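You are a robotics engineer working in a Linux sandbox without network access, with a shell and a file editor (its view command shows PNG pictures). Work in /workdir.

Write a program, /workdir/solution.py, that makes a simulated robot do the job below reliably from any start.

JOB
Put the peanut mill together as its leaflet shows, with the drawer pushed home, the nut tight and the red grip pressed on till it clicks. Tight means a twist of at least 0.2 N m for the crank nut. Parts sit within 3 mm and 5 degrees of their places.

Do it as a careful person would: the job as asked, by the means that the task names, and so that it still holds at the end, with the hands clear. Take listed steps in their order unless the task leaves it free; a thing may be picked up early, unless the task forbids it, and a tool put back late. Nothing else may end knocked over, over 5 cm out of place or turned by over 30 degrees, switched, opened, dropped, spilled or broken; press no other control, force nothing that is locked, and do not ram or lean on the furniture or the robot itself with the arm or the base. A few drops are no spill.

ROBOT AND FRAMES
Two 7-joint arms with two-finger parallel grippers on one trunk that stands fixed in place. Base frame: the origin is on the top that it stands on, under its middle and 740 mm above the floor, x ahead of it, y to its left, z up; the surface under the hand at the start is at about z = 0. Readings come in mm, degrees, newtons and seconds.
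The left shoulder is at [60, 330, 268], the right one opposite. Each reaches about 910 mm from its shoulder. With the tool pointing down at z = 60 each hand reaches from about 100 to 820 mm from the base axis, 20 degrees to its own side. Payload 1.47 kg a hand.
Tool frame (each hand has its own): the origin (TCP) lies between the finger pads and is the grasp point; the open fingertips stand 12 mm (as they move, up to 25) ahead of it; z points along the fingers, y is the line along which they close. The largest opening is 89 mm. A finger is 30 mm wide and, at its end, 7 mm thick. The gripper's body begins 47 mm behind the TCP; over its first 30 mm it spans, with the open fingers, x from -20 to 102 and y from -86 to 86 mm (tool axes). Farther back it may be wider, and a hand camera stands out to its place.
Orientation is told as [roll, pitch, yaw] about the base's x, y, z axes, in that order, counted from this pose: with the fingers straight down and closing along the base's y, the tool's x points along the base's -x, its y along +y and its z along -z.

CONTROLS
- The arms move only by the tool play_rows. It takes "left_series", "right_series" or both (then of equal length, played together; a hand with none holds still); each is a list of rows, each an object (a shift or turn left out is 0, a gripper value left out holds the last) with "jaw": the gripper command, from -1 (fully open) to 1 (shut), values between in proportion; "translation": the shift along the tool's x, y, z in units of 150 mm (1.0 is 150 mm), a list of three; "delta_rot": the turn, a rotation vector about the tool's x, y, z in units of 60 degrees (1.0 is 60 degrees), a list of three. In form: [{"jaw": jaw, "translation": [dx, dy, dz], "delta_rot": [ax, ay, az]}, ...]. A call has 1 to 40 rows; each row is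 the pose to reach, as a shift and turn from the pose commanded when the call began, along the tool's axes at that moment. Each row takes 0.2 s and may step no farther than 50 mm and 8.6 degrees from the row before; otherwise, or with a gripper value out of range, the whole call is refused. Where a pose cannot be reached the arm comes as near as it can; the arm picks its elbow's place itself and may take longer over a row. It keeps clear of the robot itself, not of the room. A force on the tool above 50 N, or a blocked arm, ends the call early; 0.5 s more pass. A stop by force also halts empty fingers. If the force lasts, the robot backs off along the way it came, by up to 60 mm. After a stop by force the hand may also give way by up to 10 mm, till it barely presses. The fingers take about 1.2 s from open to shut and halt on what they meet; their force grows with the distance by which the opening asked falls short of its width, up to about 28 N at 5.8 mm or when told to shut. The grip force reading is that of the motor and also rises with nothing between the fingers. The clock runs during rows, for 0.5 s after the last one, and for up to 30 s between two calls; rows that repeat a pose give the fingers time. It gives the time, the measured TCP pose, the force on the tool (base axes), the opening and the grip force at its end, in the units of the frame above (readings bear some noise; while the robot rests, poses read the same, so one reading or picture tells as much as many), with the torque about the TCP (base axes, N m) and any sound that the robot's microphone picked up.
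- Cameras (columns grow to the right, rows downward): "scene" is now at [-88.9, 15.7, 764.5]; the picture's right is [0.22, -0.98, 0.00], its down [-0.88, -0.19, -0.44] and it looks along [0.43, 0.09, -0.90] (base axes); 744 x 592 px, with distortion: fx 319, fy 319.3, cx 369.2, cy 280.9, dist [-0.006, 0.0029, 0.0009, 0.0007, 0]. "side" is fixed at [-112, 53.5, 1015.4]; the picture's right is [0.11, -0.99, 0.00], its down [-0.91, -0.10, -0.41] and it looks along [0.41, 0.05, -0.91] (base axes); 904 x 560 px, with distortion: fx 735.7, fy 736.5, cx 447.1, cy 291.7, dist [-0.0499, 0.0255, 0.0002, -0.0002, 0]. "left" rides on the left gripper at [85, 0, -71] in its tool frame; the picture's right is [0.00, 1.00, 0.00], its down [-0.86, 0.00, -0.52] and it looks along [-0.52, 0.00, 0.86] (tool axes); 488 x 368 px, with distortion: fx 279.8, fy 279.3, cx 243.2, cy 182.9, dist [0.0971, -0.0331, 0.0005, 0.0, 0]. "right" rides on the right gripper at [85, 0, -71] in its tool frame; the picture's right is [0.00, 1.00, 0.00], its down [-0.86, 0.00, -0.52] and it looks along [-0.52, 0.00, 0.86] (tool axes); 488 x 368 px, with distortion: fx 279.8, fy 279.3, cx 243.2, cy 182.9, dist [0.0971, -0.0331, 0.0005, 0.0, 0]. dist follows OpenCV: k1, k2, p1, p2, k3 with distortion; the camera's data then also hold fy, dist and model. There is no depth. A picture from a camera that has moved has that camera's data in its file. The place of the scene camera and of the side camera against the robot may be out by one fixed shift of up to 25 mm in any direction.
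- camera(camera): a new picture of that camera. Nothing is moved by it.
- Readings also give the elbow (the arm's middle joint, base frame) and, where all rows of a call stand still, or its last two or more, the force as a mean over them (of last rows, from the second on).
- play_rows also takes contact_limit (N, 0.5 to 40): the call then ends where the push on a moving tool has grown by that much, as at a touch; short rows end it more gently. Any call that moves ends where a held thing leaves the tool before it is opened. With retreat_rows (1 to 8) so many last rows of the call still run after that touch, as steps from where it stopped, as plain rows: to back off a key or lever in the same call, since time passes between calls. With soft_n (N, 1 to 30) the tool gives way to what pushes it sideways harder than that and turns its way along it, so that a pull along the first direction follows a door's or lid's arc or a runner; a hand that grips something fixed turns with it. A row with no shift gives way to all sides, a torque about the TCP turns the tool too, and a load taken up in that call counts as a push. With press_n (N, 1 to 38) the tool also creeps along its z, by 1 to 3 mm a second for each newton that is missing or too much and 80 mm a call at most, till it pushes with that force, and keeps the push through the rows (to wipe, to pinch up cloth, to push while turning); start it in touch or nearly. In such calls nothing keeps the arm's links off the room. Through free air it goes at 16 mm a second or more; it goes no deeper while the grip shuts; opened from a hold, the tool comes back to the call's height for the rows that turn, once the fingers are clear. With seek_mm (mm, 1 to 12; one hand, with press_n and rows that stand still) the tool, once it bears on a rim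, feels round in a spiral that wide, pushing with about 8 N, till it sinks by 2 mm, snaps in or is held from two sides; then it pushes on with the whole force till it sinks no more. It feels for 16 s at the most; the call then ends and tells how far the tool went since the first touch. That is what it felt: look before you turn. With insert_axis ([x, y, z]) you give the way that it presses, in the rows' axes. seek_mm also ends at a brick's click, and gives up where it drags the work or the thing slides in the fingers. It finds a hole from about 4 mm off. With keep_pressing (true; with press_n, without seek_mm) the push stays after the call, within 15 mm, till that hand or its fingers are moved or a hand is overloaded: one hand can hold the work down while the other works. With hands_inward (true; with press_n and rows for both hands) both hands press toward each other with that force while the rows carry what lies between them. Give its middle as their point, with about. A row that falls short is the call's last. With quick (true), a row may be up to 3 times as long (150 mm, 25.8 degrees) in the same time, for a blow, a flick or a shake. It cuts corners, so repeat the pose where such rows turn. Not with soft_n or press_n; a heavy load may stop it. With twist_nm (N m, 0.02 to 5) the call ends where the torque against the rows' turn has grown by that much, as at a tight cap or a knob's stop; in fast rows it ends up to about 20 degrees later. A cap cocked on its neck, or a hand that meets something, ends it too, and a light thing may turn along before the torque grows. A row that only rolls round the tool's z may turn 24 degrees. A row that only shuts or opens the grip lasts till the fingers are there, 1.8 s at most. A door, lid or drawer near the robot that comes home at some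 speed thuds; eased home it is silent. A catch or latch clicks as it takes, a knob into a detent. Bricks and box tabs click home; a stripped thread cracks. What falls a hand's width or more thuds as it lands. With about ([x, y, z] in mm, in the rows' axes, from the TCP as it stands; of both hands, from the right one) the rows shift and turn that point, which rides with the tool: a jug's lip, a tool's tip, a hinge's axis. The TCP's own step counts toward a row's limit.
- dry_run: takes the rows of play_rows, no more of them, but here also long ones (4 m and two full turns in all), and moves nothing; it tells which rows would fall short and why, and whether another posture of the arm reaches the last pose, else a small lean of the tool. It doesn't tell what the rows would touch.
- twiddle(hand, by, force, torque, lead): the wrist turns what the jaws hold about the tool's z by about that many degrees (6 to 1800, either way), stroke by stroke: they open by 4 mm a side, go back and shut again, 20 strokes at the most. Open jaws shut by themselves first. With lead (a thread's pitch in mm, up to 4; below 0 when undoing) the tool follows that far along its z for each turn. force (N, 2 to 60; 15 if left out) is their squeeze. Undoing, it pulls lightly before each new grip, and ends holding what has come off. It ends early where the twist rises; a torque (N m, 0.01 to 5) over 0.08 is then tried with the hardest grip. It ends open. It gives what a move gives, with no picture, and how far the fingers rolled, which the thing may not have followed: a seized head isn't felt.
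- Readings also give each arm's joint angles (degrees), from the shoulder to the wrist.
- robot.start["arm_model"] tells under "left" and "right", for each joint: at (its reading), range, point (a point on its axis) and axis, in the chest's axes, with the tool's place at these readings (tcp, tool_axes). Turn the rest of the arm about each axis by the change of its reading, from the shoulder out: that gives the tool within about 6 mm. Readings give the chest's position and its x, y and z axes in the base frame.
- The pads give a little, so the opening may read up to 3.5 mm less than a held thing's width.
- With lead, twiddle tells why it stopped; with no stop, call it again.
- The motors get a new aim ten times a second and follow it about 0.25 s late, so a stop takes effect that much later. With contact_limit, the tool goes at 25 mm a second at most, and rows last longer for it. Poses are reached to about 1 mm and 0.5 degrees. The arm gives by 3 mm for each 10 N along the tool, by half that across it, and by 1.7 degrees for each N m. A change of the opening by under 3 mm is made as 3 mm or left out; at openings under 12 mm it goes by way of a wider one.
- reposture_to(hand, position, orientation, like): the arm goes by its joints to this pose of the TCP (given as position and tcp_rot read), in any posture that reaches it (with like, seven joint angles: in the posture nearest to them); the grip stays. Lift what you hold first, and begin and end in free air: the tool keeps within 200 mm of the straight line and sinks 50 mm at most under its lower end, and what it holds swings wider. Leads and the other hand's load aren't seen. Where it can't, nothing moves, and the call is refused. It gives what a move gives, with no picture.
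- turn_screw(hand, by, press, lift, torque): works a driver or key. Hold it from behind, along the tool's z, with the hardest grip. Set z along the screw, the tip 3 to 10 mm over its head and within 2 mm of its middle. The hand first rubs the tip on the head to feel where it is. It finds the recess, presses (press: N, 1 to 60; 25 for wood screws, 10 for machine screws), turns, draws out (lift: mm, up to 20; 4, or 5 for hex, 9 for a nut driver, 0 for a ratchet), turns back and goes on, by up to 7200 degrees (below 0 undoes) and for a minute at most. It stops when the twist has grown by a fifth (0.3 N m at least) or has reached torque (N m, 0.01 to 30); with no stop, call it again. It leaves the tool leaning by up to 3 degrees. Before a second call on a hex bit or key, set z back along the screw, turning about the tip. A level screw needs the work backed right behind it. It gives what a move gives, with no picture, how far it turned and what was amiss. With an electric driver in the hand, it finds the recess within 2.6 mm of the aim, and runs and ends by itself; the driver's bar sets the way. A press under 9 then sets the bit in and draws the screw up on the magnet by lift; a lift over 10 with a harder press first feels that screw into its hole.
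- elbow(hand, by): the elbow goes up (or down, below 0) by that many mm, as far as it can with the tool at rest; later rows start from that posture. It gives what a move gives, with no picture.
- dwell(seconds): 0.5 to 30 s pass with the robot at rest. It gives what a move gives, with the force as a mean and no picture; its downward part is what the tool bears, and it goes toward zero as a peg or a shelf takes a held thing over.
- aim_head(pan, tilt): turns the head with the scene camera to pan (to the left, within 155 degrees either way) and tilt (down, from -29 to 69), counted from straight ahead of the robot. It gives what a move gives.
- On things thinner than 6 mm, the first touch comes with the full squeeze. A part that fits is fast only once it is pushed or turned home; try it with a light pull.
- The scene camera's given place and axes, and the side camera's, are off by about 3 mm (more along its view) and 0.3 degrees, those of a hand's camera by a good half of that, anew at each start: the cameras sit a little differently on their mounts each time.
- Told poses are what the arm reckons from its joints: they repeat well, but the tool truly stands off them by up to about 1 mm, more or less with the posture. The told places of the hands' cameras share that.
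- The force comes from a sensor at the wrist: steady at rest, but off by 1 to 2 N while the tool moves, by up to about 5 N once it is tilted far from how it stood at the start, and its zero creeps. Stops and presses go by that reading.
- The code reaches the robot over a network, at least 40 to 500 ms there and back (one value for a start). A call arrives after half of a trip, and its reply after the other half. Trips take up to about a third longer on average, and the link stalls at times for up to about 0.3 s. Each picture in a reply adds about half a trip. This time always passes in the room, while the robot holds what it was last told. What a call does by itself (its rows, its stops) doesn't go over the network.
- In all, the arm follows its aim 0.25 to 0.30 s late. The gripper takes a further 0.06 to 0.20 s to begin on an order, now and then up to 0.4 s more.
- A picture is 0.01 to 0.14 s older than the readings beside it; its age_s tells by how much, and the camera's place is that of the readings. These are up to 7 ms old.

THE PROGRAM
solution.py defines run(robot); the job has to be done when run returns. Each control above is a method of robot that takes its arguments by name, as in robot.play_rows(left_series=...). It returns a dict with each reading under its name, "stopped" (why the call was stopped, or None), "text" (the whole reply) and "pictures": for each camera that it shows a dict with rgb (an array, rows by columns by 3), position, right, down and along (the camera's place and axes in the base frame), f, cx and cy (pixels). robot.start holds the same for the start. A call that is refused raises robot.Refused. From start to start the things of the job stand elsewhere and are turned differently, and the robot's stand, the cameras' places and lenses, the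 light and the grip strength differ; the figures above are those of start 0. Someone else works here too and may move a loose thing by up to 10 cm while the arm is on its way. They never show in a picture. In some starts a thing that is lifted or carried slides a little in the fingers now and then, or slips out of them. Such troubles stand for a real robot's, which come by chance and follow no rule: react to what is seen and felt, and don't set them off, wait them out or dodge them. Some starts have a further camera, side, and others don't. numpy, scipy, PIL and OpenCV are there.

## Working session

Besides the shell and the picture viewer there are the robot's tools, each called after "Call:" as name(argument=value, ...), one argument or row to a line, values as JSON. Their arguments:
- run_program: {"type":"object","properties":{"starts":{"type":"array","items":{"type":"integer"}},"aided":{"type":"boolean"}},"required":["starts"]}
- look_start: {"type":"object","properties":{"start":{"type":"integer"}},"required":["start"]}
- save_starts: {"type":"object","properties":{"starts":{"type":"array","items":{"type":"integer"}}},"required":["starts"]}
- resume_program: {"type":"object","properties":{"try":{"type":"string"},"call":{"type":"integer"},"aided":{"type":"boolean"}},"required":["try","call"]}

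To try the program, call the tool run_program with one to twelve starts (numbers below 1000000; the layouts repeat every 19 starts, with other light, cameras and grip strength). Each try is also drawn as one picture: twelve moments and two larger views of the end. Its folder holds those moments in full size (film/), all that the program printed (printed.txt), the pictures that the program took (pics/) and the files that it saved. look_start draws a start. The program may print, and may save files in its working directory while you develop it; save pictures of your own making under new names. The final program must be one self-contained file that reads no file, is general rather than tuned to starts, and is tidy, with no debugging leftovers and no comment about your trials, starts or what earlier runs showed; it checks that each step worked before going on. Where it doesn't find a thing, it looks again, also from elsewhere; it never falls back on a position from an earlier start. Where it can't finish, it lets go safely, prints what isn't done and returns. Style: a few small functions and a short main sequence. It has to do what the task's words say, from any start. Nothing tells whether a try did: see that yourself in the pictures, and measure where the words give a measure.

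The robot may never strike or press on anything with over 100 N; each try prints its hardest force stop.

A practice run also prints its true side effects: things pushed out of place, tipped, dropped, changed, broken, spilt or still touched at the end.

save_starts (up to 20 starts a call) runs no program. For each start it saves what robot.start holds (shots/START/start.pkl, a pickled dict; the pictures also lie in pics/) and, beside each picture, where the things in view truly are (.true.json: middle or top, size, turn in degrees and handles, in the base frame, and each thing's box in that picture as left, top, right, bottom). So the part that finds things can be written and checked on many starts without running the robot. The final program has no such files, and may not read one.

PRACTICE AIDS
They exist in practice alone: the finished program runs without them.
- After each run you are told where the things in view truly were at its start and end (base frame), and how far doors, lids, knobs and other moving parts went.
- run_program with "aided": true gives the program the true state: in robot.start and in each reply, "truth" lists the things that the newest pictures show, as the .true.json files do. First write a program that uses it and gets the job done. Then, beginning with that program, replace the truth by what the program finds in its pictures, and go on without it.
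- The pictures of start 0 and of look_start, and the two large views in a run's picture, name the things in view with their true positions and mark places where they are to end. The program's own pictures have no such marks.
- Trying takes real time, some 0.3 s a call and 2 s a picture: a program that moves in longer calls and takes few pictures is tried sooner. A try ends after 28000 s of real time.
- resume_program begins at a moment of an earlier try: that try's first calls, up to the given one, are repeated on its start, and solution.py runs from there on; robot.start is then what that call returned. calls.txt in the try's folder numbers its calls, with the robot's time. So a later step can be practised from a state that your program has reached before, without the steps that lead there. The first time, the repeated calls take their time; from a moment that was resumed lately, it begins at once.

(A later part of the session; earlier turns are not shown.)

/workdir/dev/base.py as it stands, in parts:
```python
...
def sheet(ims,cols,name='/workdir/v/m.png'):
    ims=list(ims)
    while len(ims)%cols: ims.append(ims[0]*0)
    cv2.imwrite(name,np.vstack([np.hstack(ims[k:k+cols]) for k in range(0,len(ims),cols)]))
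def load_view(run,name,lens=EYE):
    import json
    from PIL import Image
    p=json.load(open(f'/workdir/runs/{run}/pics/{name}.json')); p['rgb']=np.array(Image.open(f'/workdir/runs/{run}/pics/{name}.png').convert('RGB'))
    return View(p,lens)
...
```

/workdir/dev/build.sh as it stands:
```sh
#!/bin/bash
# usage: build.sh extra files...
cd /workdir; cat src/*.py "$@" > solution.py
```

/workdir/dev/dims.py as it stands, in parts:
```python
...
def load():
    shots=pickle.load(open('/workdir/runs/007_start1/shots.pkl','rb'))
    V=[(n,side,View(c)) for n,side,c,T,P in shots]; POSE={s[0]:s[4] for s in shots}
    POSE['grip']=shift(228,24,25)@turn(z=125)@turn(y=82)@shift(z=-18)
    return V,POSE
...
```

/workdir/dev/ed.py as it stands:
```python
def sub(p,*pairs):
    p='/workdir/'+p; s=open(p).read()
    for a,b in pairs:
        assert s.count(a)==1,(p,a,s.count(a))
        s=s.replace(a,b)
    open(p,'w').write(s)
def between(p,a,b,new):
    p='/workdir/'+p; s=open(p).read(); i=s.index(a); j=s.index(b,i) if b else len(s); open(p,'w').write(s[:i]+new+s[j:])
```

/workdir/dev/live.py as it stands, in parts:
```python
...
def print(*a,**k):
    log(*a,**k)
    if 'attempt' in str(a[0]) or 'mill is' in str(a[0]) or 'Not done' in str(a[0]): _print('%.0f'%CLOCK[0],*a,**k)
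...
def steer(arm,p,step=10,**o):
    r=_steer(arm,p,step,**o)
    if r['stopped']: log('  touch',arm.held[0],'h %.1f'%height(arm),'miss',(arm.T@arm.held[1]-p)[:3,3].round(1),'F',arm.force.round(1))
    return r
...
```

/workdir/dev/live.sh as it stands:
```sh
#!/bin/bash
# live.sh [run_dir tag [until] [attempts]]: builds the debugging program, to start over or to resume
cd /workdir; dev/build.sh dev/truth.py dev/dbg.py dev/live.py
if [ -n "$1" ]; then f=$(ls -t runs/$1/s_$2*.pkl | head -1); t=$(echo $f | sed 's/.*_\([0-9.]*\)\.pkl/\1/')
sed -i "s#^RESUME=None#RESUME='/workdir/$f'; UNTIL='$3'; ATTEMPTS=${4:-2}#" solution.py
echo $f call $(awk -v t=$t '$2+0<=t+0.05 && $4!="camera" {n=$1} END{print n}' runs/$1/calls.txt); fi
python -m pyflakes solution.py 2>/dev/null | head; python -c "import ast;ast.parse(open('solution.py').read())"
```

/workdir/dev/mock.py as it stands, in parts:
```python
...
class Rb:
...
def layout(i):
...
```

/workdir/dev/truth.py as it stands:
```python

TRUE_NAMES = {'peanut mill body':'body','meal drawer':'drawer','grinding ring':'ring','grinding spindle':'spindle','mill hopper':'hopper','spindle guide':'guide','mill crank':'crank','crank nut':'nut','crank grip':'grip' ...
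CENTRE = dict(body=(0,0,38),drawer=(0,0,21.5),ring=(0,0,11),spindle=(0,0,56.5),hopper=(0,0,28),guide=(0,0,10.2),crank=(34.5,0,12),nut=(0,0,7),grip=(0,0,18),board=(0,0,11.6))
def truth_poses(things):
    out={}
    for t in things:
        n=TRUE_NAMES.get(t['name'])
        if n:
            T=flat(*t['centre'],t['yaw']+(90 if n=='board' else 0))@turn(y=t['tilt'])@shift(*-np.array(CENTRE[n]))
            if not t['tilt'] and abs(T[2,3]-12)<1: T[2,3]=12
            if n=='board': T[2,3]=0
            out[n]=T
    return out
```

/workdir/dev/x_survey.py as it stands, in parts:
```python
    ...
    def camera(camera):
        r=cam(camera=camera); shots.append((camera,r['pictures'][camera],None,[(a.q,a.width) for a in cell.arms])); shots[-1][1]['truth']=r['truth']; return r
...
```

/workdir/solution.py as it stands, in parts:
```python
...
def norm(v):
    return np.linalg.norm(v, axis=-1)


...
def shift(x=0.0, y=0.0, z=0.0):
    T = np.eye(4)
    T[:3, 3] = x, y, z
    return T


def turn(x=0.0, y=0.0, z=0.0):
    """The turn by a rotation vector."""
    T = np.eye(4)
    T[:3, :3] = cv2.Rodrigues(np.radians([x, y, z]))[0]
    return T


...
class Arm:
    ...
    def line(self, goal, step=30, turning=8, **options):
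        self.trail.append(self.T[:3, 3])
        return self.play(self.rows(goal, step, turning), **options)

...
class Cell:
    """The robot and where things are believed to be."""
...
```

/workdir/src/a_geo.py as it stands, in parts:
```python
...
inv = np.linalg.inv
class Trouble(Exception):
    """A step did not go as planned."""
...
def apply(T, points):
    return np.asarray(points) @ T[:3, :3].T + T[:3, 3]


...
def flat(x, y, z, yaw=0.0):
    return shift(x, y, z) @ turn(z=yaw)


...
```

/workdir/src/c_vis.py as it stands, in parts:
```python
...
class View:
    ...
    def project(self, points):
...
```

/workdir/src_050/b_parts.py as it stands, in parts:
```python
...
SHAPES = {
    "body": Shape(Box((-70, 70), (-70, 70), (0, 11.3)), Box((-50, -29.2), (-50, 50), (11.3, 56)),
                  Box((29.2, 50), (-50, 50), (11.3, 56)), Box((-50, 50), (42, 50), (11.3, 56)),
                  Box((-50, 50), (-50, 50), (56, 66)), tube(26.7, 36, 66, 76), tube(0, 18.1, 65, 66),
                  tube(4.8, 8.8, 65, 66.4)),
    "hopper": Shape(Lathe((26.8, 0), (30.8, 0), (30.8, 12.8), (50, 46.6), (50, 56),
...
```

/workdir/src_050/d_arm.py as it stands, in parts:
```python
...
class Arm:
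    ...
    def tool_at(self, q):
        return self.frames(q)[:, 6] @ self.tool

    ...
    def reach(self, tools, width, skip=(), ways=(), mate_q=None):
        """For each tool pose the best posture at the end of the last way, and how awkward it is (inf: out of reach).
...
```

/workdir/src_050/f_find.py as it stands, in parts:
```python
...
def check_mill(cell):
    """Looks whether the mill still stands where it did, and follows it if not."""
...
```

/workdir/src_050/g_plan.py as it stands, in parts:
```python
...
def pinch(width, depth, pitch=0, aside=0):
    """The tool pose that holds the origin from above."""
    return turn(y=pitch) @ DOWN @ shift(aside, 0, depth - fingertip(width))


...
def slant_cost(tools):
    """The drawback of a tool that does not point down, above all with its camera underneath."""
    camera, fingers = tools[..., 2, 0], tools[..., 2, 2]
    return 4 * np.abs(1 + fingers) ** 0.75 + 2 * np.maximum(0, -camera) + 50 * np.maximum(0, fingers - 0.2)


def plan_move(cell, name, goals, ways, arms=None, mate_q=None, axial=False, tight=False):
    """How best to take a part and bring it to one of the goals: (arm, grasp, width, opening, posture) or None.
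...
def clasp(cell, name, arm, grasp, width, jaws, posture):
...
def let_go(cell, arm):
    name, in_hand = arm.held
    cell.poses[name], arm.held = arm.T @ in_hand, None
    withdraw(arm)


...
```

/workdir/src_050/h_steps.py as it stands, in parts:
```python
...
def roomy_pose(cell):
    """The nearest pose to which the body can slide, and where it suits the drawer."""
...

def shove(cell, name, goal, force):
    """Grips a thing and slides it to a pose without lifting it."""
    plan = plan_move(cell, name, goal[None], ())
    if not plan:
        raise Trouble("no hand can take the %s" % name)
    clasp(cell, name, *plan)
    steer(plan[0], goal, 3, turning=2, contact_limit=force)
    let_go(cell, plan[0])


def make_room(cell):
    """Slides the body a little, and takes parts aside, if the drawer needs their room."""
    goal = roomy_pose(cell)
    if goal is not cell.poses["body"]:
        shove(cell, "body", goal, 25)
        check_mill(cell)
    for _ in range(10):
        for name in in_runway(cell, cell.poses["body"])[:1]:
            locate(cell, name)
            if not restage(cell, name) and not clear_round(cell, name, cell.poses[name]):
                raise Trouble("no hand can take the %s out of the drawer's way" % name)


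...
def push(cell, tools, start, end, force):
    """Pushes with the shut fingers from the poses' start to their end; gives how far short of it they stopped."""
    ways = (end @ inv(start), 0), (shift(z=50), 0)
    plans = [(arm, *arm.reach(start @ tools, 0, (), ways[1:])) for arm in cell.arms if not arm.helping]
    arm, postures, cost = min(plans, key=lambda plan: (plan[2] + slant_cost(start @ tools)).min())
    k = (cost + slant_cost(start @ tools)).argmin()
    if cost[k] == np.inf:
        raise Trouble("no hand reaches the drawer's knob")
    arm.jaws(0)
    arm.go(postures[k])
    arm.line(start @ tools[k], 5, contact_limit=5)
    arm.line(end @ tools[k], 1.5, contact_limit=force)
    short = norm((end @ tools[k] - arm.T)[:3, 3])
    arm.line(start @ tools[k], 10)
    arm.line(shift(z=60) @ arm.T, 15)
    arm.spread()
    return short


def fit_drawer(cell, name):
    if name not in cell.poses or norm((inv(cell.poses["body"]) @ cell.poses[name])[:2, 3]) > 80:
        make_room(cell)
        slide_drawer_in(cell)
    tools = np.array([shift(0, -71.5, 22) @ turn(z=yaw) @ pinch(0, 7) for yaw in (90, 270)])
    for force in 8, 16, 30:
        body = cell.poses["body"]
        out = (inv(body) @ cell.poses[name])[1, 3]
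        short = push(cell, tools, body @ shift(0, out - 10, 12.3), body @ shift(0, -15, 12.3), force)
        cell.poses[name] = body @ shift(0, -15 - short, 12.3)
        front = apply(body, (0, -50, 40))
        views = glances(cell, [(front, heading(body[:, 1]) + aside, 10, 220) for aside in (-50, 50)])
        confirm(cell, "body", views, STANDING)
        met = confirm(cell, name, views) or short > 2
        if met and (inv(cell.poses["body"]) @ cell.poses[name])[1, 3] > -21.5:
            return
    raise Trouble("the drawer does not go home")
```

View /workdir/v/m.png

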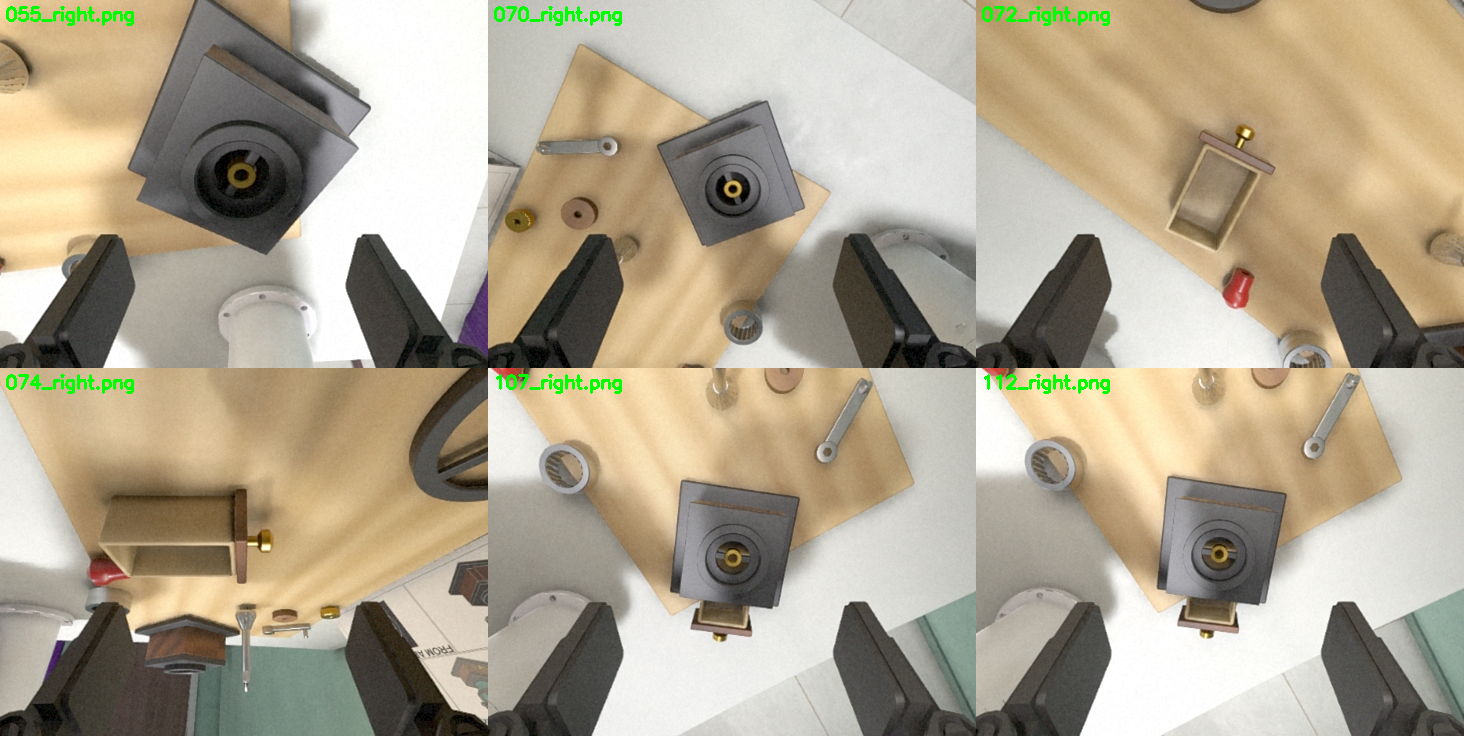

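```bash
cd /workdir; sed -n 24,60p runs/039_start70/log.txt | cut -c1-200; echo ...; sed -n 100,125p runs/039_start70/log.txt | cut -c1-200; echo; echo ==89; sed -n 24,34p runs/042_start89/log.txt | cut -c1-200;  sed -n 50,90p runs/042_start89/log.txt | cut -c1-200; echo == all body clasps; grep -l "clasp body" runs/*/log.txt | while read f; do echo $f; grep -A6 "clasp body" $f | grep -v "width" | head -6 | cut -c1-150; done
```

```text
82  TRUE body (319 -336 12.0 t0 y-38)
114   confirm body 0.60 [ 0.   0.9 -0. ]
114 clasp body right tilt 0/0 [ 319.02 -335.15   12.  ] tilt 0.0 yaw -38.5
119   confirm body 0.61 [-0.9 -0.8 -1.4]
127  width 71.3 72
129 STOP right play_rows stopped in row 6 (right hand): the force on the tool passed its limit at 50 N (the readings are from after the stop); the commanded pose is now the me
129   touch body h -0.3 miss [-14.5  -0.9  -0.3] F [ 1.3 -0.3  0.2]
135   confirm body 0.58 [-4.8  0.8  0. ]
138   confirm drawer 0.48 [-0.6 -1.7 -0.8]
138 clasp drawer right tilt 0/0 [297.72  28.71  12.  ] tilt 0.0 yaw 103.8
140   confirm drawer 0.57 [-0.4  0.1 -0.8]
149  width 55.9 55
152   hold drawer 0.57 152 [-0.4  0.   0.4] [-0. -1.  0.]
152 set_down drawer
154   hold drawer 0.51 154 [-0.1  0.1 -0.4] [-0.  0. -0.]
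160   touch drawer h -0.7 miss [ 0.1 -0.2  7.3] F [-0.4 -0.1  0.5]
167   confirm drawer 0.44 [ 0.9 -0.3 -0.7]
167 clear_round drawer
167 clasp drawer right tilt 0/0 [401.86 -59.9   12.  ] tilt 0.0 yaw 120.0
169   confirm drawer 0.54 [-0.   0.5 -0.7]
178  width 55.9 55
181   hold drawer 0.51 181 [-0.   0.3 -0.1] [-0. -1.  1.]
181 set_down drawer
182   hold drawer 0.58 182 [-0.1 -0.2 -0. ] [ 0. -0. -0.]
189   touch drawer h 0.0 miss [-0.2 -0.2  8. ] F [-0.4 -0.3  0.6]
195   confirm drawer 0.54 [ 0.6  0.4 -0.9]
195 clasp drawer right tilt 0/0 [311.17  31.    12.  ] tilt 0.0 yaw 149.9
197   confirm drawer 0.58 [ 0.1  0.3 -0.9]
206  width 55.9 55
209   hold drawer 0.58 209 [-0.5  0.   0.1] [-0. -1.  0.]
209 set_down drawer
211   hold drawer 0.5 211 [ 0.4 -0.1  0. ] [-0.  0.  0.]
218   touch drawer h -0.3 miss [0.7 0.1 7.7] F [-0.1  0.1  0.7]
224   confirm drawer 0.46 [ 0.7 -0.2 -0.8]
224 clear_round drawer
224 clasp drawer right tilt 0/0 [402.23 -59.55  12.  ] tilt 0.0 yaw 119.7
226   confirm drawer 0.53 [-0.3 -0.2 -0.9]
...
363 drawer, attempt 1: no hand can take the drawer in a way that suits its place
367   confirm body 0.61 [ 0.2  0.3 -0. ]
367 clasp body right tilt 0/0 [ 320.44 -335.02   12.  ] tilt 0.0 yaw -38.2
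371   confirm body 0.60 [-0.9 -1.  -1.4]
379  width 71.3 72
382   line right miss 4.4 [-11.3  -1.6   5.3] []
385   line right miss 4.4 [-0.2 -0.2  0.1] []
388   confirm body 0.23 [-0.4 -0.8 -0. ]
388 look_round body
403 search body 0.60
403  -> True [ 323.16 -335.53   12.  ] tilt 0.0 yaw 52.9
430   confirm drawer 0.51 [ 0.6  0.2 -0.7]
430 clasp drawer right tilt 0/0 [311.03  31.5   12.  ] tilt 0.0 yaw 150.1
433   confirm drawer 0.57 [-0.6 -0.2 -0.9]
441  width 55.9 55
444   hold drawer 0.57 444 [-0.4  0.1  0.1] [-0. -1.  0.]
451   hold drawer 0.59 451 [ 2.3 -0.2  4.5] [-0.  8.  0.]
451   confirm body 0.31 [ 0.1 -0.2 -0. ]
454   hold drawer 0.6 454 [-0.5  0.1  0.1] [ 0. -0.  0.]
454   confirm body 0.00 [0. 0. 0.]
482   line right miss 6.7 [-0.3 -1.6  0.5] stopped
492   confirm body 0.57 [ 0.5  0.5 -0. ]
492   confirm drawer 0.36 [ 1.2  2.  -0.1]
492 DONE drawer True real 1225
492  TRUE body (323 -336 12.0 t0 y-37) drawer(0 -20 12.5 t0 y-0)
495   confirm body 0.60 [-0.5  0.1 -0. ]

==89
124   confirm body 0.57 [-0.   1.4 -0. ]
124 clasp body right tilt 0/0 [ 317.89 -335.06   12.  ] tilt 0.0 yaw -38.3
129   confirm body 0.58 [-1.2 -0.6 -1.5]
139  width 71.1 72
142   line right miss 5.1 [-16.   -1.   13.8] []
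146   line right miss 4.3 [ 0.  -0.5  0.2] []
149   confirm body 0.20 [-1.7 -0.2  0. ]
149 look_round body
163 search body 0.53
163  -> True [ 319.06 -336.4    12.  ] tilt 0.0 yaw 52.7
194   confirm drawer 0.53 [ 0.6  0.6 -0.7]
255   touch drawer h -0.1 miss [ 0.9 -0.7  7.9] F [0.  0.  1.2]
263   confirm drawer 0.51 [-0.2 -1.  -0.6]
263 clasp drawer left tilt 0/0 [310.23  -4.17  12.  ] tilt 0.0 yaw 29.7
265   confirm drawer 0.03 [0.3 0.6 0. ]
265 drawer, attempt 1: the drawer is not where it was
273   confirm body 0.65 [ 0.6  0.2 -0. ]
273 clasp body right tilt 0/0 [ 319.61 -336.52   12.  ] tilt 0.0 yaw -37.9
286   confirm body 0.60 [-1.8  0.4 -1.6]
296  width 71.1 72
298   line right miss 6.1 [-12.8   3.    4.9] []
302   line right miss 5.2 [ 0.4 -0.1  0. ] []
306   confirm body 0.38 [-4.2 -0.6  0. ]
313   confirm drawer 0.01 [-1.  -0.3 -0. ]
313 look_round drawer
333 search drawer 0.45
333  -> True [337.29  78.15  12.  ] tilt 0.0 yaw 51.8
333 clasp drawer right tilt 0/0 [337.29  78.15  12.  ] tilt 0.0 yaw 51.8
343   confirm drawer 0.54 [-1.3  1.2 -1.6]
354  width 56.1 55
357   hold drawer 0.50  [-0.9  0.3  1. ] [-0. -1. -0.]
366   hold drawer 0.60  [ 0.2 -0.3  0.7] [0. 1. 0.]
366   confirm body 0.03 [-0.7  0.5 -0. ]
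370   hold drawer 0.56  [-0.1 -0.   0.3] [-0. -0. -0.]
370   confirm body 0.00 [0. 0. 0.]
375   touch drawer h 13.0 miss [-27.6 -40.7  -0.5] F [ 0.3 -0.1 -0.6]
376   hold drawer 0.56  [-0.3  0.1 -0.3] [-0. -0. -0.]
380   touch drawer h 15.0 miss [-28.  -40.4   0.3] F [-0.2 -0.6 -0.7]
382   hold drawer 0.57  [ 0.2 -0.  -0.2] [-0.  0. -0.]
385   touch drawer h 14.1 miss [-27.8 -41.    0. ] F [-0.2 -0.8 -0.6]
387   hold drawer 0.57  [-0.1 -0.3  0.4] [-0. -0. -0.]
395   touch drawer h 13.5 miss [-4.2 -6.1 -0.6] F [ 1.2  3.4 -1. ]
417   line right miss 4.9 [-0.9 -1.   0.3] stopped
430   confirm body 0.53 [ 1.3  0.9 -0. ]
430   confirm drawer 0.30 [ 1.   1.  -0.2]
430 DONE drawer True real 961
434   confirm body 0.56 [-0.5  0.  -0. ]
443   confirm ring 0.55 [ 0.7  0.9 -0.1]
443 clasp ring left tilt 0/0 [ 206.44 -169.98   12.  ] tilt 0.0 yaw 0.0
449   confirm ring 0.56 [ 0.1  0.2 -0. ]
460  width 51.7 52
463   hold ring 0.59  [-0.2  0.1 -0.3] [ 0. -0.  0.]
== all body clasps
runs/036_start42/log.txt
122 clasp body right tilt 0/0 [377.8  -40.94  12.16] tilt 0.4 yaw 112.6
126   confirm body 0.64 [-0.5 -0.7 -0.9]
138   line right miss 5.2 [8.5 1.8 0. ] []
142   line right miss 4.8 [-0.6  0.5  0.1] []
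145   confirm body 0.60 [ 2.6  5.2 -0.3]
147   confirm drawer 0.47 [ 0.6 -0.2 -0.4]
runs/036_start44/log.txt
134 clasp body left tilt 0/0 [358.43 -39.21  11.89] tilt 0.1 yaw 45.2
139   confirm body 0.61 [-0.7  0.3 -0.8]
149   line left miss 3.3 [ 5.4 -7.5 -0.2] []
156   confirm body 0.62 [ 1.5 -0.9 -0.2]
158   confirm spindle 0.38 [-0.3  0.  -0. ]
158 clasp spindle left tilt 60/60 [ 492.52 -147.74   12.33] tilt 0.1 yaw 0.0
runs/036_start55/log.txt
152 clasp body left tilt 1/0 [373.54  20.66  11.23] tilt 0.8 yaw 115.1
157   confirm body 0.62 [-0.7  0.2 -1.1]
171   line left miss 7.0 [8.5 9.3 2.9] []
175   line left miss 6.4 [ 0.1  0.4 -0.1] []
178   confirm body 0.21 [ 1.8 -1.1  0. ]
178 look_round body
runs/039_start70/log.txt
114 clasp body right tilt 0/0 [ 319.02 -335.15   12.  ] tilt 0.0 yaw -38.5
119   confirm body 0.61 [-0.9 -0.8 -1.4]
129 STOP right play_rows stopped in row 6 (right hand): the force on the tool passed its limit at 50 N (the readings are from after the stop); the com
129   touch body h -0.3 miss [-14.5  -0.9  -0.3] F [ 1.3 -0.3  0.2]
135   confirm body 0.58 [-4.8  0.8  0. ]
138   confirm drawer 0.48 [-0.6 -1.7 -0.8]
runs/041_start80/log.txt
142 clasp body right tilt 0/0 [376.24 -41.37  12.  ] tilt 0.0 yaw 112.4
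145   confirm body 0.63 [ 0.2 -0.4 -1.4]
157   line right miss 5.1 [10.   1.6  0.1] []
161   line right miss 4.7 [0.  0.7 0. ] []
164   confirm body 0.63 [ 1.2  4.  -0. ]
167   confirm drawer 0.45 [ 0.4 -0.3 -0.4]
runs/042_start82/log.txt
172 clasp body left tilt 0/0 [355.75 -39.6   12.  ] tilt 0.0 yaw 45.0
175   confirm body 0.57 [ 0.  -0.1 -0.3]
185   line left miss 4.9 [ 8.  -7.7 -0.2] []
189   line left miss 4.0 [ 0.1  0.  -0.5] []
192   confirm body 0.60 [ 0.4 -1.2 -0. ]
194   confirm spindle 0.37 [-1.8 -0.5  0. ]
runs/042_start89/log.txt
124 clasp body right tilt 0/0 [ 317.89 -335.06   12.  ] tilt 0.0 yaw -38.3
129   confirm body 0.58 [-1.2 -0.6 -1.5]
142   line right miss 5.1 [-16.   -1.   13.8] []
146   line right miss 4.3 [ 0.  -0.5  0.2] []
149   confirm body 0.20 [-1.7 -0.2  0. ]
149 look_round body
runs/048_start101/log.txt
140 clasp body left tilt 0/0 [358.47 -38.37  12.  ] tilt 0.0 yaw 45.1
143   confirm body 0.60 [-0.8 -0.  -1.1]
154   line left miss 4.3 [ 6.9 -7.6  0.2] []
158   line left miss 4.1 [-0.2  0.1  0.2] []
162   confirm body 0.57 [ 0.9 -1.  -0. ]
165   confirm spindle 0.41 [-0.6  1.8 -0. ]
runs/048_start93/log.txt
156 clasp body left tilt 0/0 [373.61  19.84  12.  ] tilt 0.0 yaw 114.9
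160   confirm body 0.61 [-0.6 -0.2 -1.2]
172   line left miss 5.6 [ 6.9  3.8 -0.3] []
176   line left miss 5.3 [-0.2 -0.1 -0.5] []
179   confirm body 0.59 [ 4.7 -1.  -0. ]
190   confirm drawer 0.44 [-0.3 -1.5 -1. ]
runs/048_start99/log.txt
139 clasp body right tilt 0/0 [377.03 -41.35  12.  ] tilt 0.0 yaw 112.5
144   confirm body 0.66 [-0.5 -0.2 -0.6]
156   line right miss 4.4 [ 9.4 -0.7  0.4] []
160   line right miss 4.7 [-0.1 -0.4  0.4] []
164   confirm body 0.63 [ 2.3  5.1 -0. ]
167   confirm drawer 0.53 [ 0.5 -0.5 -0.2]
```

```bash
cd /workdir; python - <<'P'
import json,glob
for i in range(19):
    seen={}
    for f in glob.glob(f'shots/{i}/pics/*.true.json'):
        for t in json.load(open(f))['things']:
            seen[t['name']]=t
    b=seen.get('peanut mill body'); bd=seen.get('peanut mill board')
    print(i,b and {k:v for k,v in b.items() if k not in('box','name','size')}, bd and (bd.get('middle') or bd.get('top')))
P
```

```text
0 {'centre': [361.0, 30.0, 50.0], 'yaw': -95.0, 'tilt': 0, 'foot_top_z': [12.0, 88.0]} None
1 {'centre': [332.0, 32.0, 50.0], 'yaw': -93.0, 'tilt': 0, 'foot_top_z': [12.0, 88.0]} None
2 {'centre': [378.0, -34.0, 50.0], 'yaw': 90.0, 'tilt': 0, 'foot_top_z': [12.0, 88.0]} None
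3 {'centre': [319.0, -148.0, 50.0], 'yaw': 149.0, 'tilt': 0, 'foot_top_z': [12.0, 88.0]} None
4 {'centre': [377.0, -41.0, 50.0], 'yaw': 113.0, 'tilt': 0, 'foot_top_z': [12.0, 88.0]} None
5 {'centre': [351.0, 83.0, 50.0], 'yaw': 168.0, 'tilt': 0, 'foot_top_z': [12.0, 88.0]} None
6 {'centre': [358.0, -39.0, 50.0], 'yaw': 45.0, 'tilt': 0, 'foot_top_z': [12.0, 88.0]} None
7 {'centre': [359.0, 16.0, 50.0], 'yaw': -63.0, 'tilt': 0, 'foot_top_z': [12.0, 88.0]} None
8 {'centre': [412.0, -31.0, 50.0], 'yaw': -11.0, 'tilt': 0, 'foot_top_z': [12.0, 88.0]} None
9 {'centre': [360.0, 0.0, 50.0], 'yaw': -90.0, 'tilt': 0, 'foot_top_z': [12.0, 88.0]} None
10 {'centre': [310.0, 0.0, 50.0], 'yaw': -90.0, 'tilt': 0, 'foot_top_z': [12.0, 88.0]} None
11 {'centre': [375.0, -30.0, 50.0], 'yaw': 167.0, 'tilt': 0, 'foot_top_z': [12.0, 88.0]} None
12 {'centre': [337.0, -41.0, 50.0], 'yaw': 114.0, 'tilt': 0, 'foot_top_z': [12.0, 88.0]} None
13 {'centre': [319.0, -336.0, 50.0], 'yaw': -38.0, 'tilt': 0, 'foot_top_z': [12.0, 88.0]} None
14 {'centre': [395.0, -13.0, 50.0], 'yaw': 44.0, 'tilt': 0, 'foot_top_z': [12.0, 88.0]} None
15 {'centre': [437.0, -92.0, 50.0], 'yaw': 8.0, 'tilt': 0, 'foot_top_z': [12.0, 88.0]} None
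16 {'centre': [301.0, 70.0, 50.0], 'yaw': -90.0, 'tilt': 0, 'foot_top_z': [12.0, 88.0]} None
17 {'centre': [373.0, 19.0, 50.0], 'yaw': 115.0, 'tilt': 0, 'foot_top_z': [12.0, 88.0]} None
18 {'centre': [407.0, -41.0, 50.0], 'yaw': -172.0, 'tilt': 0, 'foot_top_z': [12.0, 88.0]} None
```

```bash
cd /workdir/dev; python - <<'P'
from base import *
run='050_start108'; T=flat(319,-336,12,-38); ims=[]
for n in ['030_right','032_right','035_right','037_right','039_right','042_right','044_right','047_right','050_right','053_right','055_right','070_right']:
    v=load_view(run,n); uv=v.project(apply(T,SHAPES['body'].points)); c=(uv.min(0)+uv.max(0))/2; half=(uv.max(0)-uv.min(0)).max()/2+25; S=380/(2*half)
    M=np.array([[S,0,-(c[0]-half)*S],[0,S,-(c[1]-half)*S]])
    im=cv2.warpAffine(v.rgb[:,:,::-1],M,(380,380),flags=cv2.INTER_CUBIC); im=(255*(im/255.)**0.7).astype(np.uint8)
    cv2.putText(im,n,(5,20),0,.6,(0,255,0),2); ims.append(im)
sheet(ims,4)
P
```

```text
(no output)
```

View /workdir/v/m.png

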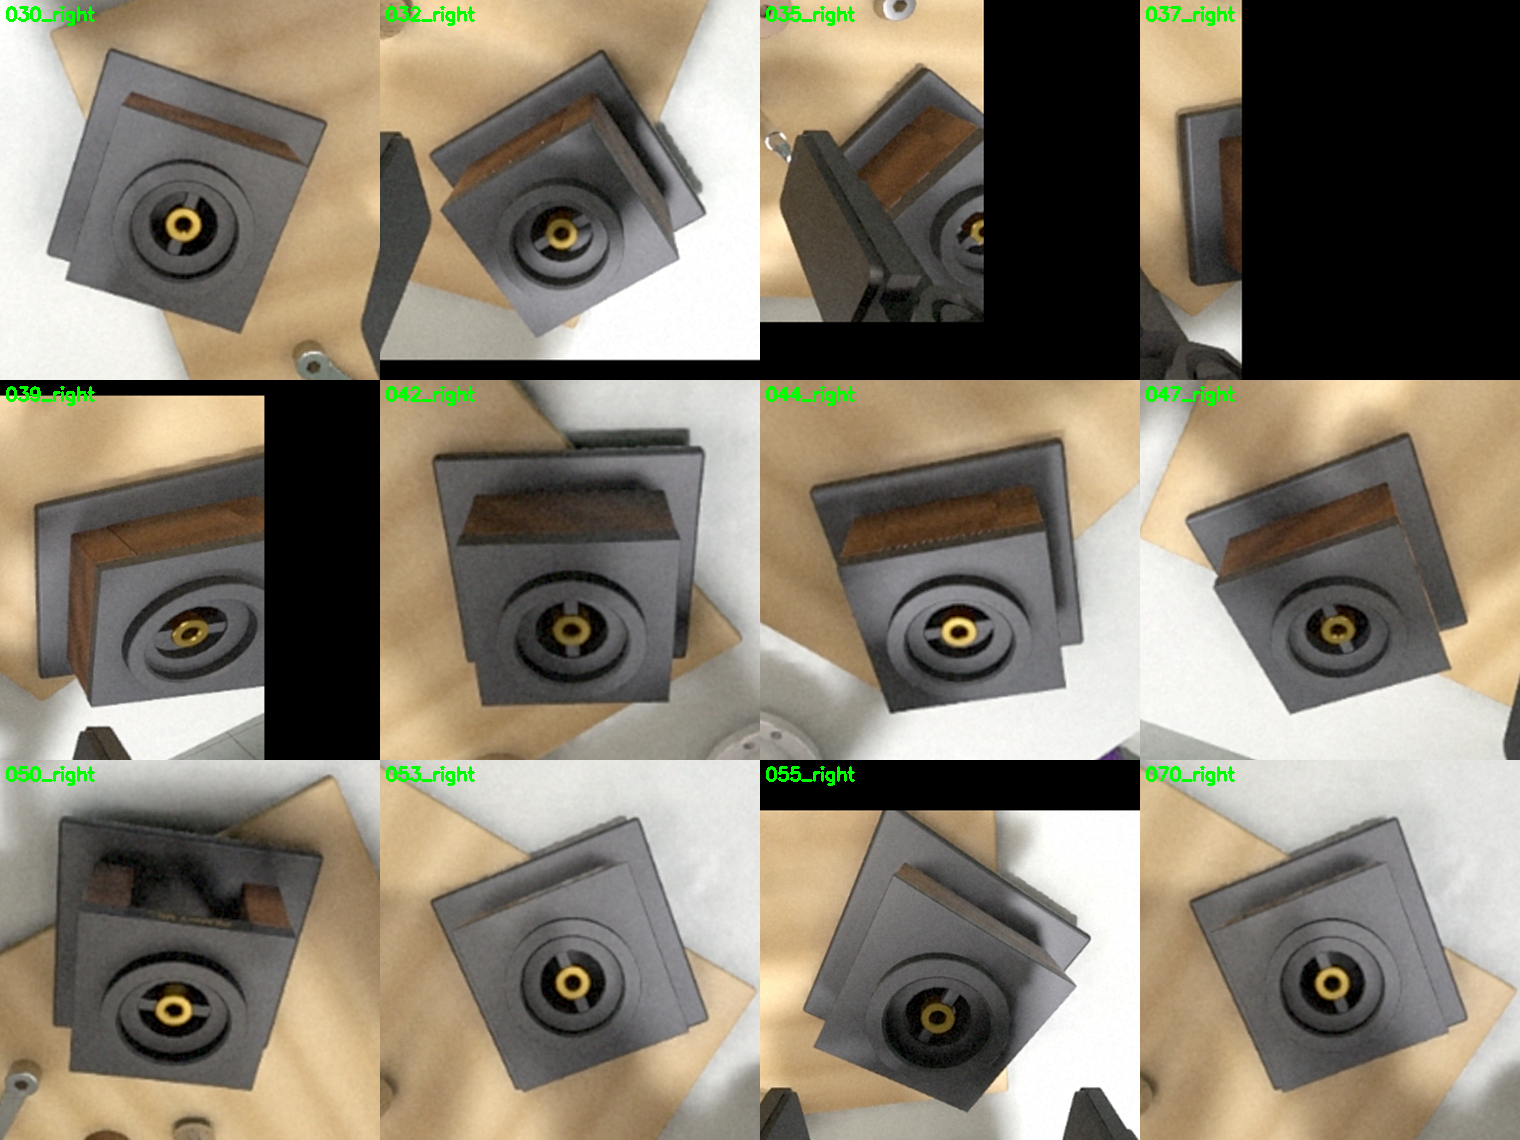

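```bash
cd /workdir; cp solution.py /workdir/v/solution_050.py; cat dev/truth.py | head -30; cat > dev/x_slide.py <<'P'


def run(robot):
    cell = Cell(robot); arm = cell.arms[1]
    np.set_printoptions(precision=1, suppress=True)
    def show(tag, r):
        t = [x for x in robot.camera(camera='scene').get('truth', []) if x['name'] == 'peanut mill body']
        print(tag, arm.T[:3, 3], 'y', arm.T[:3, 1].round(2), 'F', arm.force, 'M', r.get('right_moment'), 'w', arm.width, 'q', arm.q.round(), [(x['centre'], x['yaw'], x['tilt']) for x in t], (r['stopped'] or '')[:60])
    show('start', robot.start)
    T0 = arm.T
    for k in range(1, 9):
        r = arm.line(shift(2.5 * k) @ T0, 1)
        show('x%d' % k, r)
        if norm(arm.force) > 28 or r['stopped']: break
    r = arm.line(shift(2.5 * k - 5) @ T0, 1); show('back', r)
    T0 = arm.T
    for k in range(1, 5):
        r = arm.line(T0 @ turn(z=-2 * k), 1, 1)
        show('turn%d' % k, r)
        if norm(arm.force) > 28 or r['stopped']: break
P
dev/build.sh dev/x_slide.py
```

```text
TRUE_NAMES = {'peanut mill body':'body','meal drawer':'drawer','grinding ring':'ring','grinding spindle':'spindle','mill hopper':'hopper','spindle guide':'guide','mill crank':'crank','crank nut':'nut','crank grip':'grip','peanut mill board':'board'}
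CENTRE = dict(body=(0,0,38),drawer=(0,0,21.5),ring=(0,0,11),spindle=(0,0,56.5),hopper=(0,0,28),guide=(0,0,10.2),crank=(34.5,0,12),nut=(0,0,7),grip=(0,0,18),board=(0,0,11.6))
def truth_poses(things):
    out={}
    for t in things:
        n=TRUE_NAMES.get(t['name'])
        if n:
            T=flat(*t['centre'],t['yaw']+(90 if n=='board' else 0))@turn(y=t['tilt'])@shift(*-np.array(CENTRE[n]))
            if not t['tilt'] and abs(T[2,3]-12)<1: T[2,3]=12
            if n=='board': T[2,3]=0
            out[n]=T
    return out
```

Call:
resume_program(
  try="050_start108",
  call=50,
  aided=true,
)

```text
start 108: the program ran to its end; ended at 144 s after 27 calls; force stops 0; side effects: mill body is still touched; picture: runs/051_start108/film.png
truly, at the start (base frame, mm): peanut mill body middle [319.0, -336.0, 50.0], turned -38.0 degrees; meal drawer middle [299.0, 29.0, 34.0], turned 104.0 degrees; grinding ring middle [207.0, -170.0, 23.0], turned -79.0 degrees; grinding spindle middle [392.0, -186.0, 69.0], turned -130.0 degrees; mill hopper middle [467.0, 293.0, 40.0], turned -113.0 degrees; spindle guide middle [455.0, 155.0, 22.0], turned -90.0 degrees; mill crank middle [492.0, -277.0, 24.0], turned 33.0 degrees; crank nut middle [516.0, -159.0, 19.0], turned -83.0 degrees; crank grip middle [224.0, -63.0, 25.0], turned 19.0 degrees; peanut mill board middle [370.0, 0.0, 12.0], turned -90.0 degrees; new year tray board middle [560.0, -153.0, 626.0], turned -90.0 degrees; peanut mill leaflet middle [647.0, -4.0, 133.0], turned -91.0 degrees
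truly, at the end (base frame, mm): peanut mill body middle [330.0, -336.0, 50.0], turned -34.0 degrees; meal drawer middle [299.0, 29.0, 34.0], turned 104.0 degrees; grinding ring middle [207.0, -170.0, 23.0], turned -79.0 degrees; grinding spindle middle [392.0, -186.0, 69.0], turned -130.0 degrees; mill hopper middle [467.0, 293.0, 40.0], turned -113.0 degrees; spindle guide middle [455.0, 155.0, 22.0], turned -90.0 degrees; mill crank middle [492.0, -277.0, 24.0], turned 33.0 degrees; crank nut middle [516.0, -159.0, 19.0], turned -83.0 degrees; crank grip middle [224.0, -60.0, 25.0], turned 74.0 degrees; peanut mill board middle [370.0, 0.0, 12.0], turned -90.0 degrees; peanut mill leaflet middle [647.0, -4.0, 133.0], turned -91.0 degrees
start [ 317.5 -335.6   97.6] y [-0.1 -1.   0. ] F [0.1 0.3 0.4] M [-0.19, 0.09, 0.1] w 71.0 q [ -1. -31.   0. 169.   0.  42.   7.] [([319.0, -336.0, 50.0], -38.0, 0)] 
x1 [ 317.7 -335.7   97.6] y [-0.1 -1.   0. ] F [-7.2  0.2  4.5] M [-0.16, 0.21, 0.1] w 71.0 q [ -1. -31.   0. 169.   0.  42.   7.] [([319.0, -336.0, 50.0], -38.0, 0)] 
x2 [ 319.1 -335.8   96.7] y [-0.1 -1.   0. ] F [-14.1   0.    6.7] M [-0.12, 0.31, 0.35] w 71.0 q [ -1. -30.   0. 168.   0.  42.   7.] [([319.0, -336.0, 50.0], -38.0, 0)] 
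x3 [ 323.7 -335.7   95.9] y [-0.1 -1.   0. ] F [-14.9  -2.5   2.6] M [0.02, 0.24, 0.39] w 71.0 q [ -2. -29.   0. 168.   0.  41.   8.] [([321.0, -335.0, 50.0], -39.0, 0)] 
x4 [ 328.6 -335.3   95.9] y [-0.1 -1.   0. ] F [-10.6  -1.9   0.3] M [-0.19, 0.22, 0.12] w 71.0 q [ -1. -28.   0. 167.  -0.  40.   7.] [([324.0, -335.0, 50.0], -39.0, 0)] 
x5 [ 328.7 -335.3   96. ] y [-0.1 -1.   0. ] F [-9.2  0.9 -4. ] M [-0.11, 0.11, 0.33] w 71.0 q [ -1. -28.   0. 167.  -0.  40.   7.] [([324.0, -335.0, 50.0], -39.0, 0)] 
x6 [ 333.1 -335.4   96.8] y [-0.1 -1.   0. ] F [-8.2  1.4 -6.1] M [-0.08, 0.04, 0.29] w 70.7 q [ -1. -27.   0. 166.   0.  40.   7.] [([327.0, -335.0, 50.0], -41.0, 0)] 
x7 [ 334.8 -335.7   97.6] y [-0.1 -1.  -0. ] F [-5.3  1.8 -9.4] M [-0.02, 0.07, 0.19] w 70.7 q [ -1. -27.   0. 166.   0.  40.   7.] [([329.0, -334.0, 50.0], -41.0, 0)] 
x8 [ 336.8 -335.5   98.1] y [-0.1 -1.  -0. ] F [-9.6  0.8 -5.3] M [-0.07, 0.07, 0.16] w 70.4 q [ -1. -26.   0. 166.   0.  40.   7.] [([330.0, -334.0, 50.0], -42.0, 0)] 
back [ 336.7 -335.5   98.3] y [-0.1 -1.   0. ] F [  0.8   3.7 -10.2] M [0.2, 0.02, 0.03] w 70.4 q [ -1. -27.   0. 166.   0.  40.   7.] [([330.0, -334.0, 50.0], -42.0, 0)] 
turn1 [ 336.9 -336.2   98.6] y [-0.1 -1.   0. ] F [ -2.4  -0.8 -12.3] M [-0.01, -0.04, -0.32] w 70.4 q [ -1. -27.   0. 166.  -0.  40.   6.] [([330.0, -336.0, 50.0], -41.0, 0)] 
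turn2 [ 338.7 -335.6   99. ] y [-0.1 -1.   0. ] F [ -0.1  -0.3 -12.6] M [-0.07, -0.04, -0.38] w 70.4 q [ -1. -26.  -0. 166.  -0.  40.   4.] [([332.0, -335.0, 50.0], -38.0, 0)] 
turn3 [ 338.2 -335.7   99.3] y [-0.1 -1.   0. ] F [  3.1   0.7 -11.8] M [-0.1, -0.02, -0.3] w 70.7 q [ -0. -27.  -1. 166.  -1.  40.   2.] [([331.0, -335.0, 50.0], -36.0, 0)] 
turn4 [ 337.1 -335.7   99.6] y [-0. -1.  0.] F [  2.3   1.  -10.5] M [-0.09, -0.07, -0.55] w 70.7 q [  0. -27.  -1. 166.  -1.  40.   0.] [([330.0, -336.0, 50.0], -34.0, 0)]
```

```bash
cd /workdir/dev; python - <<'P'
from ed import *
between('src/h_steps.py','def shove(','    for _ in range(10):\n        for name in in_runway','''def shove(cell, name, goal, force, relief=0):
    """Grips a thing and slides it to a pose; the hand rises by the relief to take some of its weight."""
    plan = plan_move(cell, name, goal[None], ())
    if not plan:
        raise Trouble("no hand can take the %s" % name)
    arm = plan[0]
    clasp(cell, name, *plan)
    arm.line(shift(z=relief) @ arm.T, 1)
    for rise in relief, 0:
        if steer(arm, shift(z=rise) @ goal, 1.2, turning=1, contact_limit=force)["stopped"]:
            break
    let_go(cell, arm)


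def make_room(cell):
    """Slides the body a little, and takes parts aside, if the drawer needs their room."""
    for _ in range(2):
        goal = roomy_pose(cell)
        if goal is cell.poses["body"]:
            break
        shove(cell, "body", goal, 20, 2.5)
        check_mill(cell)
''')
sub('src/h_steps.py',
('''    tools = np.array([shift(0, -71.5, 22) @ turn(z=yaw) @ pinch(0, 7) for yaw in (90, 270)])
''','''    tools = np.array([shift(0, -71.5, 22) @ turn(y=lean) @ turn(z=yaw) @ pinch(0, 7 - abs(lean) / 15)
                      for yaw in (90, 270) for lean in (0, 15, -15, 30, -30)])
'''),
('''    ways = (end @ inv(start), 0), (shift(z=50), 0)
    plans = [(arm, *arm.reach(start @ tools, 0, (), ways[1:])) for arm in cell.arms if not arm.helping]
''','''    plans = [(arm, *arm.reach(start @ tools, 0, (), ((shift(z=50), 0),))) for arm in cell.arms]
'''))
P
python - <<'P'
from mock import *
st,TP=layout(13); rb=Rb(); rb.start=st; c=Cell(rb); c.board=TP.pop('board'); c.poses=TP; c.mill=['body']
for a in c.arms: a.q=a.rest.copy(); a.T=a.tool_at(a.q)[0]
tools = np.array([shift(0, -71.5, 22) @ turn(y=lean) @ turn(z=yaw) @ pinch(0, 7 - abs(lean) / 15) for yaw in (90, 270) for lean in (0, 15, -15, 30, -30)])
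for x,yaw in (316,-39),(319,-38),(323,-37),(339,-30):
    body=c.poses['body']=flat(x,-336,12,yaw)
    for out in -57,-64:
        c.poses['drawer']=body@shift(0,out,12.3); start=body@shift(0,out-10,12.3)
        print(x,out,c.arms[1].reach(start@tools,0,(),((shift(z=50),0),))[1]+slant_cost(start@tools))
print(c.arms[1].range)
P
```

```text
316 -57 [ inf 2.59  inf 2.76  inf  inf 2.57  inf 2.73  inf]
316 -64 [ inf 2.59  inf 2.75  inf  inf 2.57  inf 2.74  inf]
319 -57 [ inf 2.53  inf 2.76  inf  inf 2.51  inf 2.74  inf]
319 -64 [ inf 2.53  inf 2.75  inf  inf 2.51  inf 2.74  inf]
323 -57 [16.21  2.47   inf  2.76   inf 16.62  2.45   inf  2.74   inf]
323 -64 [16.38  2.46   inf  2.75   inf 16.8   2.45   inf  2.74   inf]
339 -57 [4.45 2.23  inf 2.77  inf 4.58 2.24  inf 2.77  inf]
339 -64 [4.37 2.22  inf 2.76  inf 4.51 2.24  inf 2.77  inf]
[[-175.  175.]
 [-116.  118.]
 [-175.  175.]
 [  -3.  181.]
 [-175.  175.]
 [ -95.  178.]
 [-175.  175.]]
```

```bash
cd /workdir; dev/live.sh; cd dev; timeout 300 python mock.py 13 6 17 2
```

```text
13 body+20mm8 bod:r0/0 dra:r0/0 rin:l15/15 spi:r0/0 hop:l15/15 gui:r0/0 team60l cra:r0/0 team60l nut:r0/0 team60l team60l gri:r7/75 41 [3393. 2446.   22.]
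6 body+14mm0 bod:l0/0 dra:r0/0 rin:l0/0 spi:l0/0 hop:l0/0 gui:l0/0 team60l cra:l0/0 team60l nut:r0/0 team60l team60l gri:r8/90 [room-7] 31 [2689. 1913.   20.]
17 body+30mm8 bod:l0/0 dra:r0/0 rin:l15/15 spi:l0/0 hop:l0/0 gui:l0/0 team300r cra:l0/0 team300r nut:l0/0 [room10] team300r team-60r gri:l7/75 34 [2623. 1806.   15.]
2 dra:r0/0 rin:l30/30 t0 >(310,120) rin:l0/0 spi:l0/0 hop:l0/0 gui:l0/0 team300r cra:l0/0 team300r nut:l0/0 team300r team-60r gri:l8/90 40 [2963. 1675.   25.]
```

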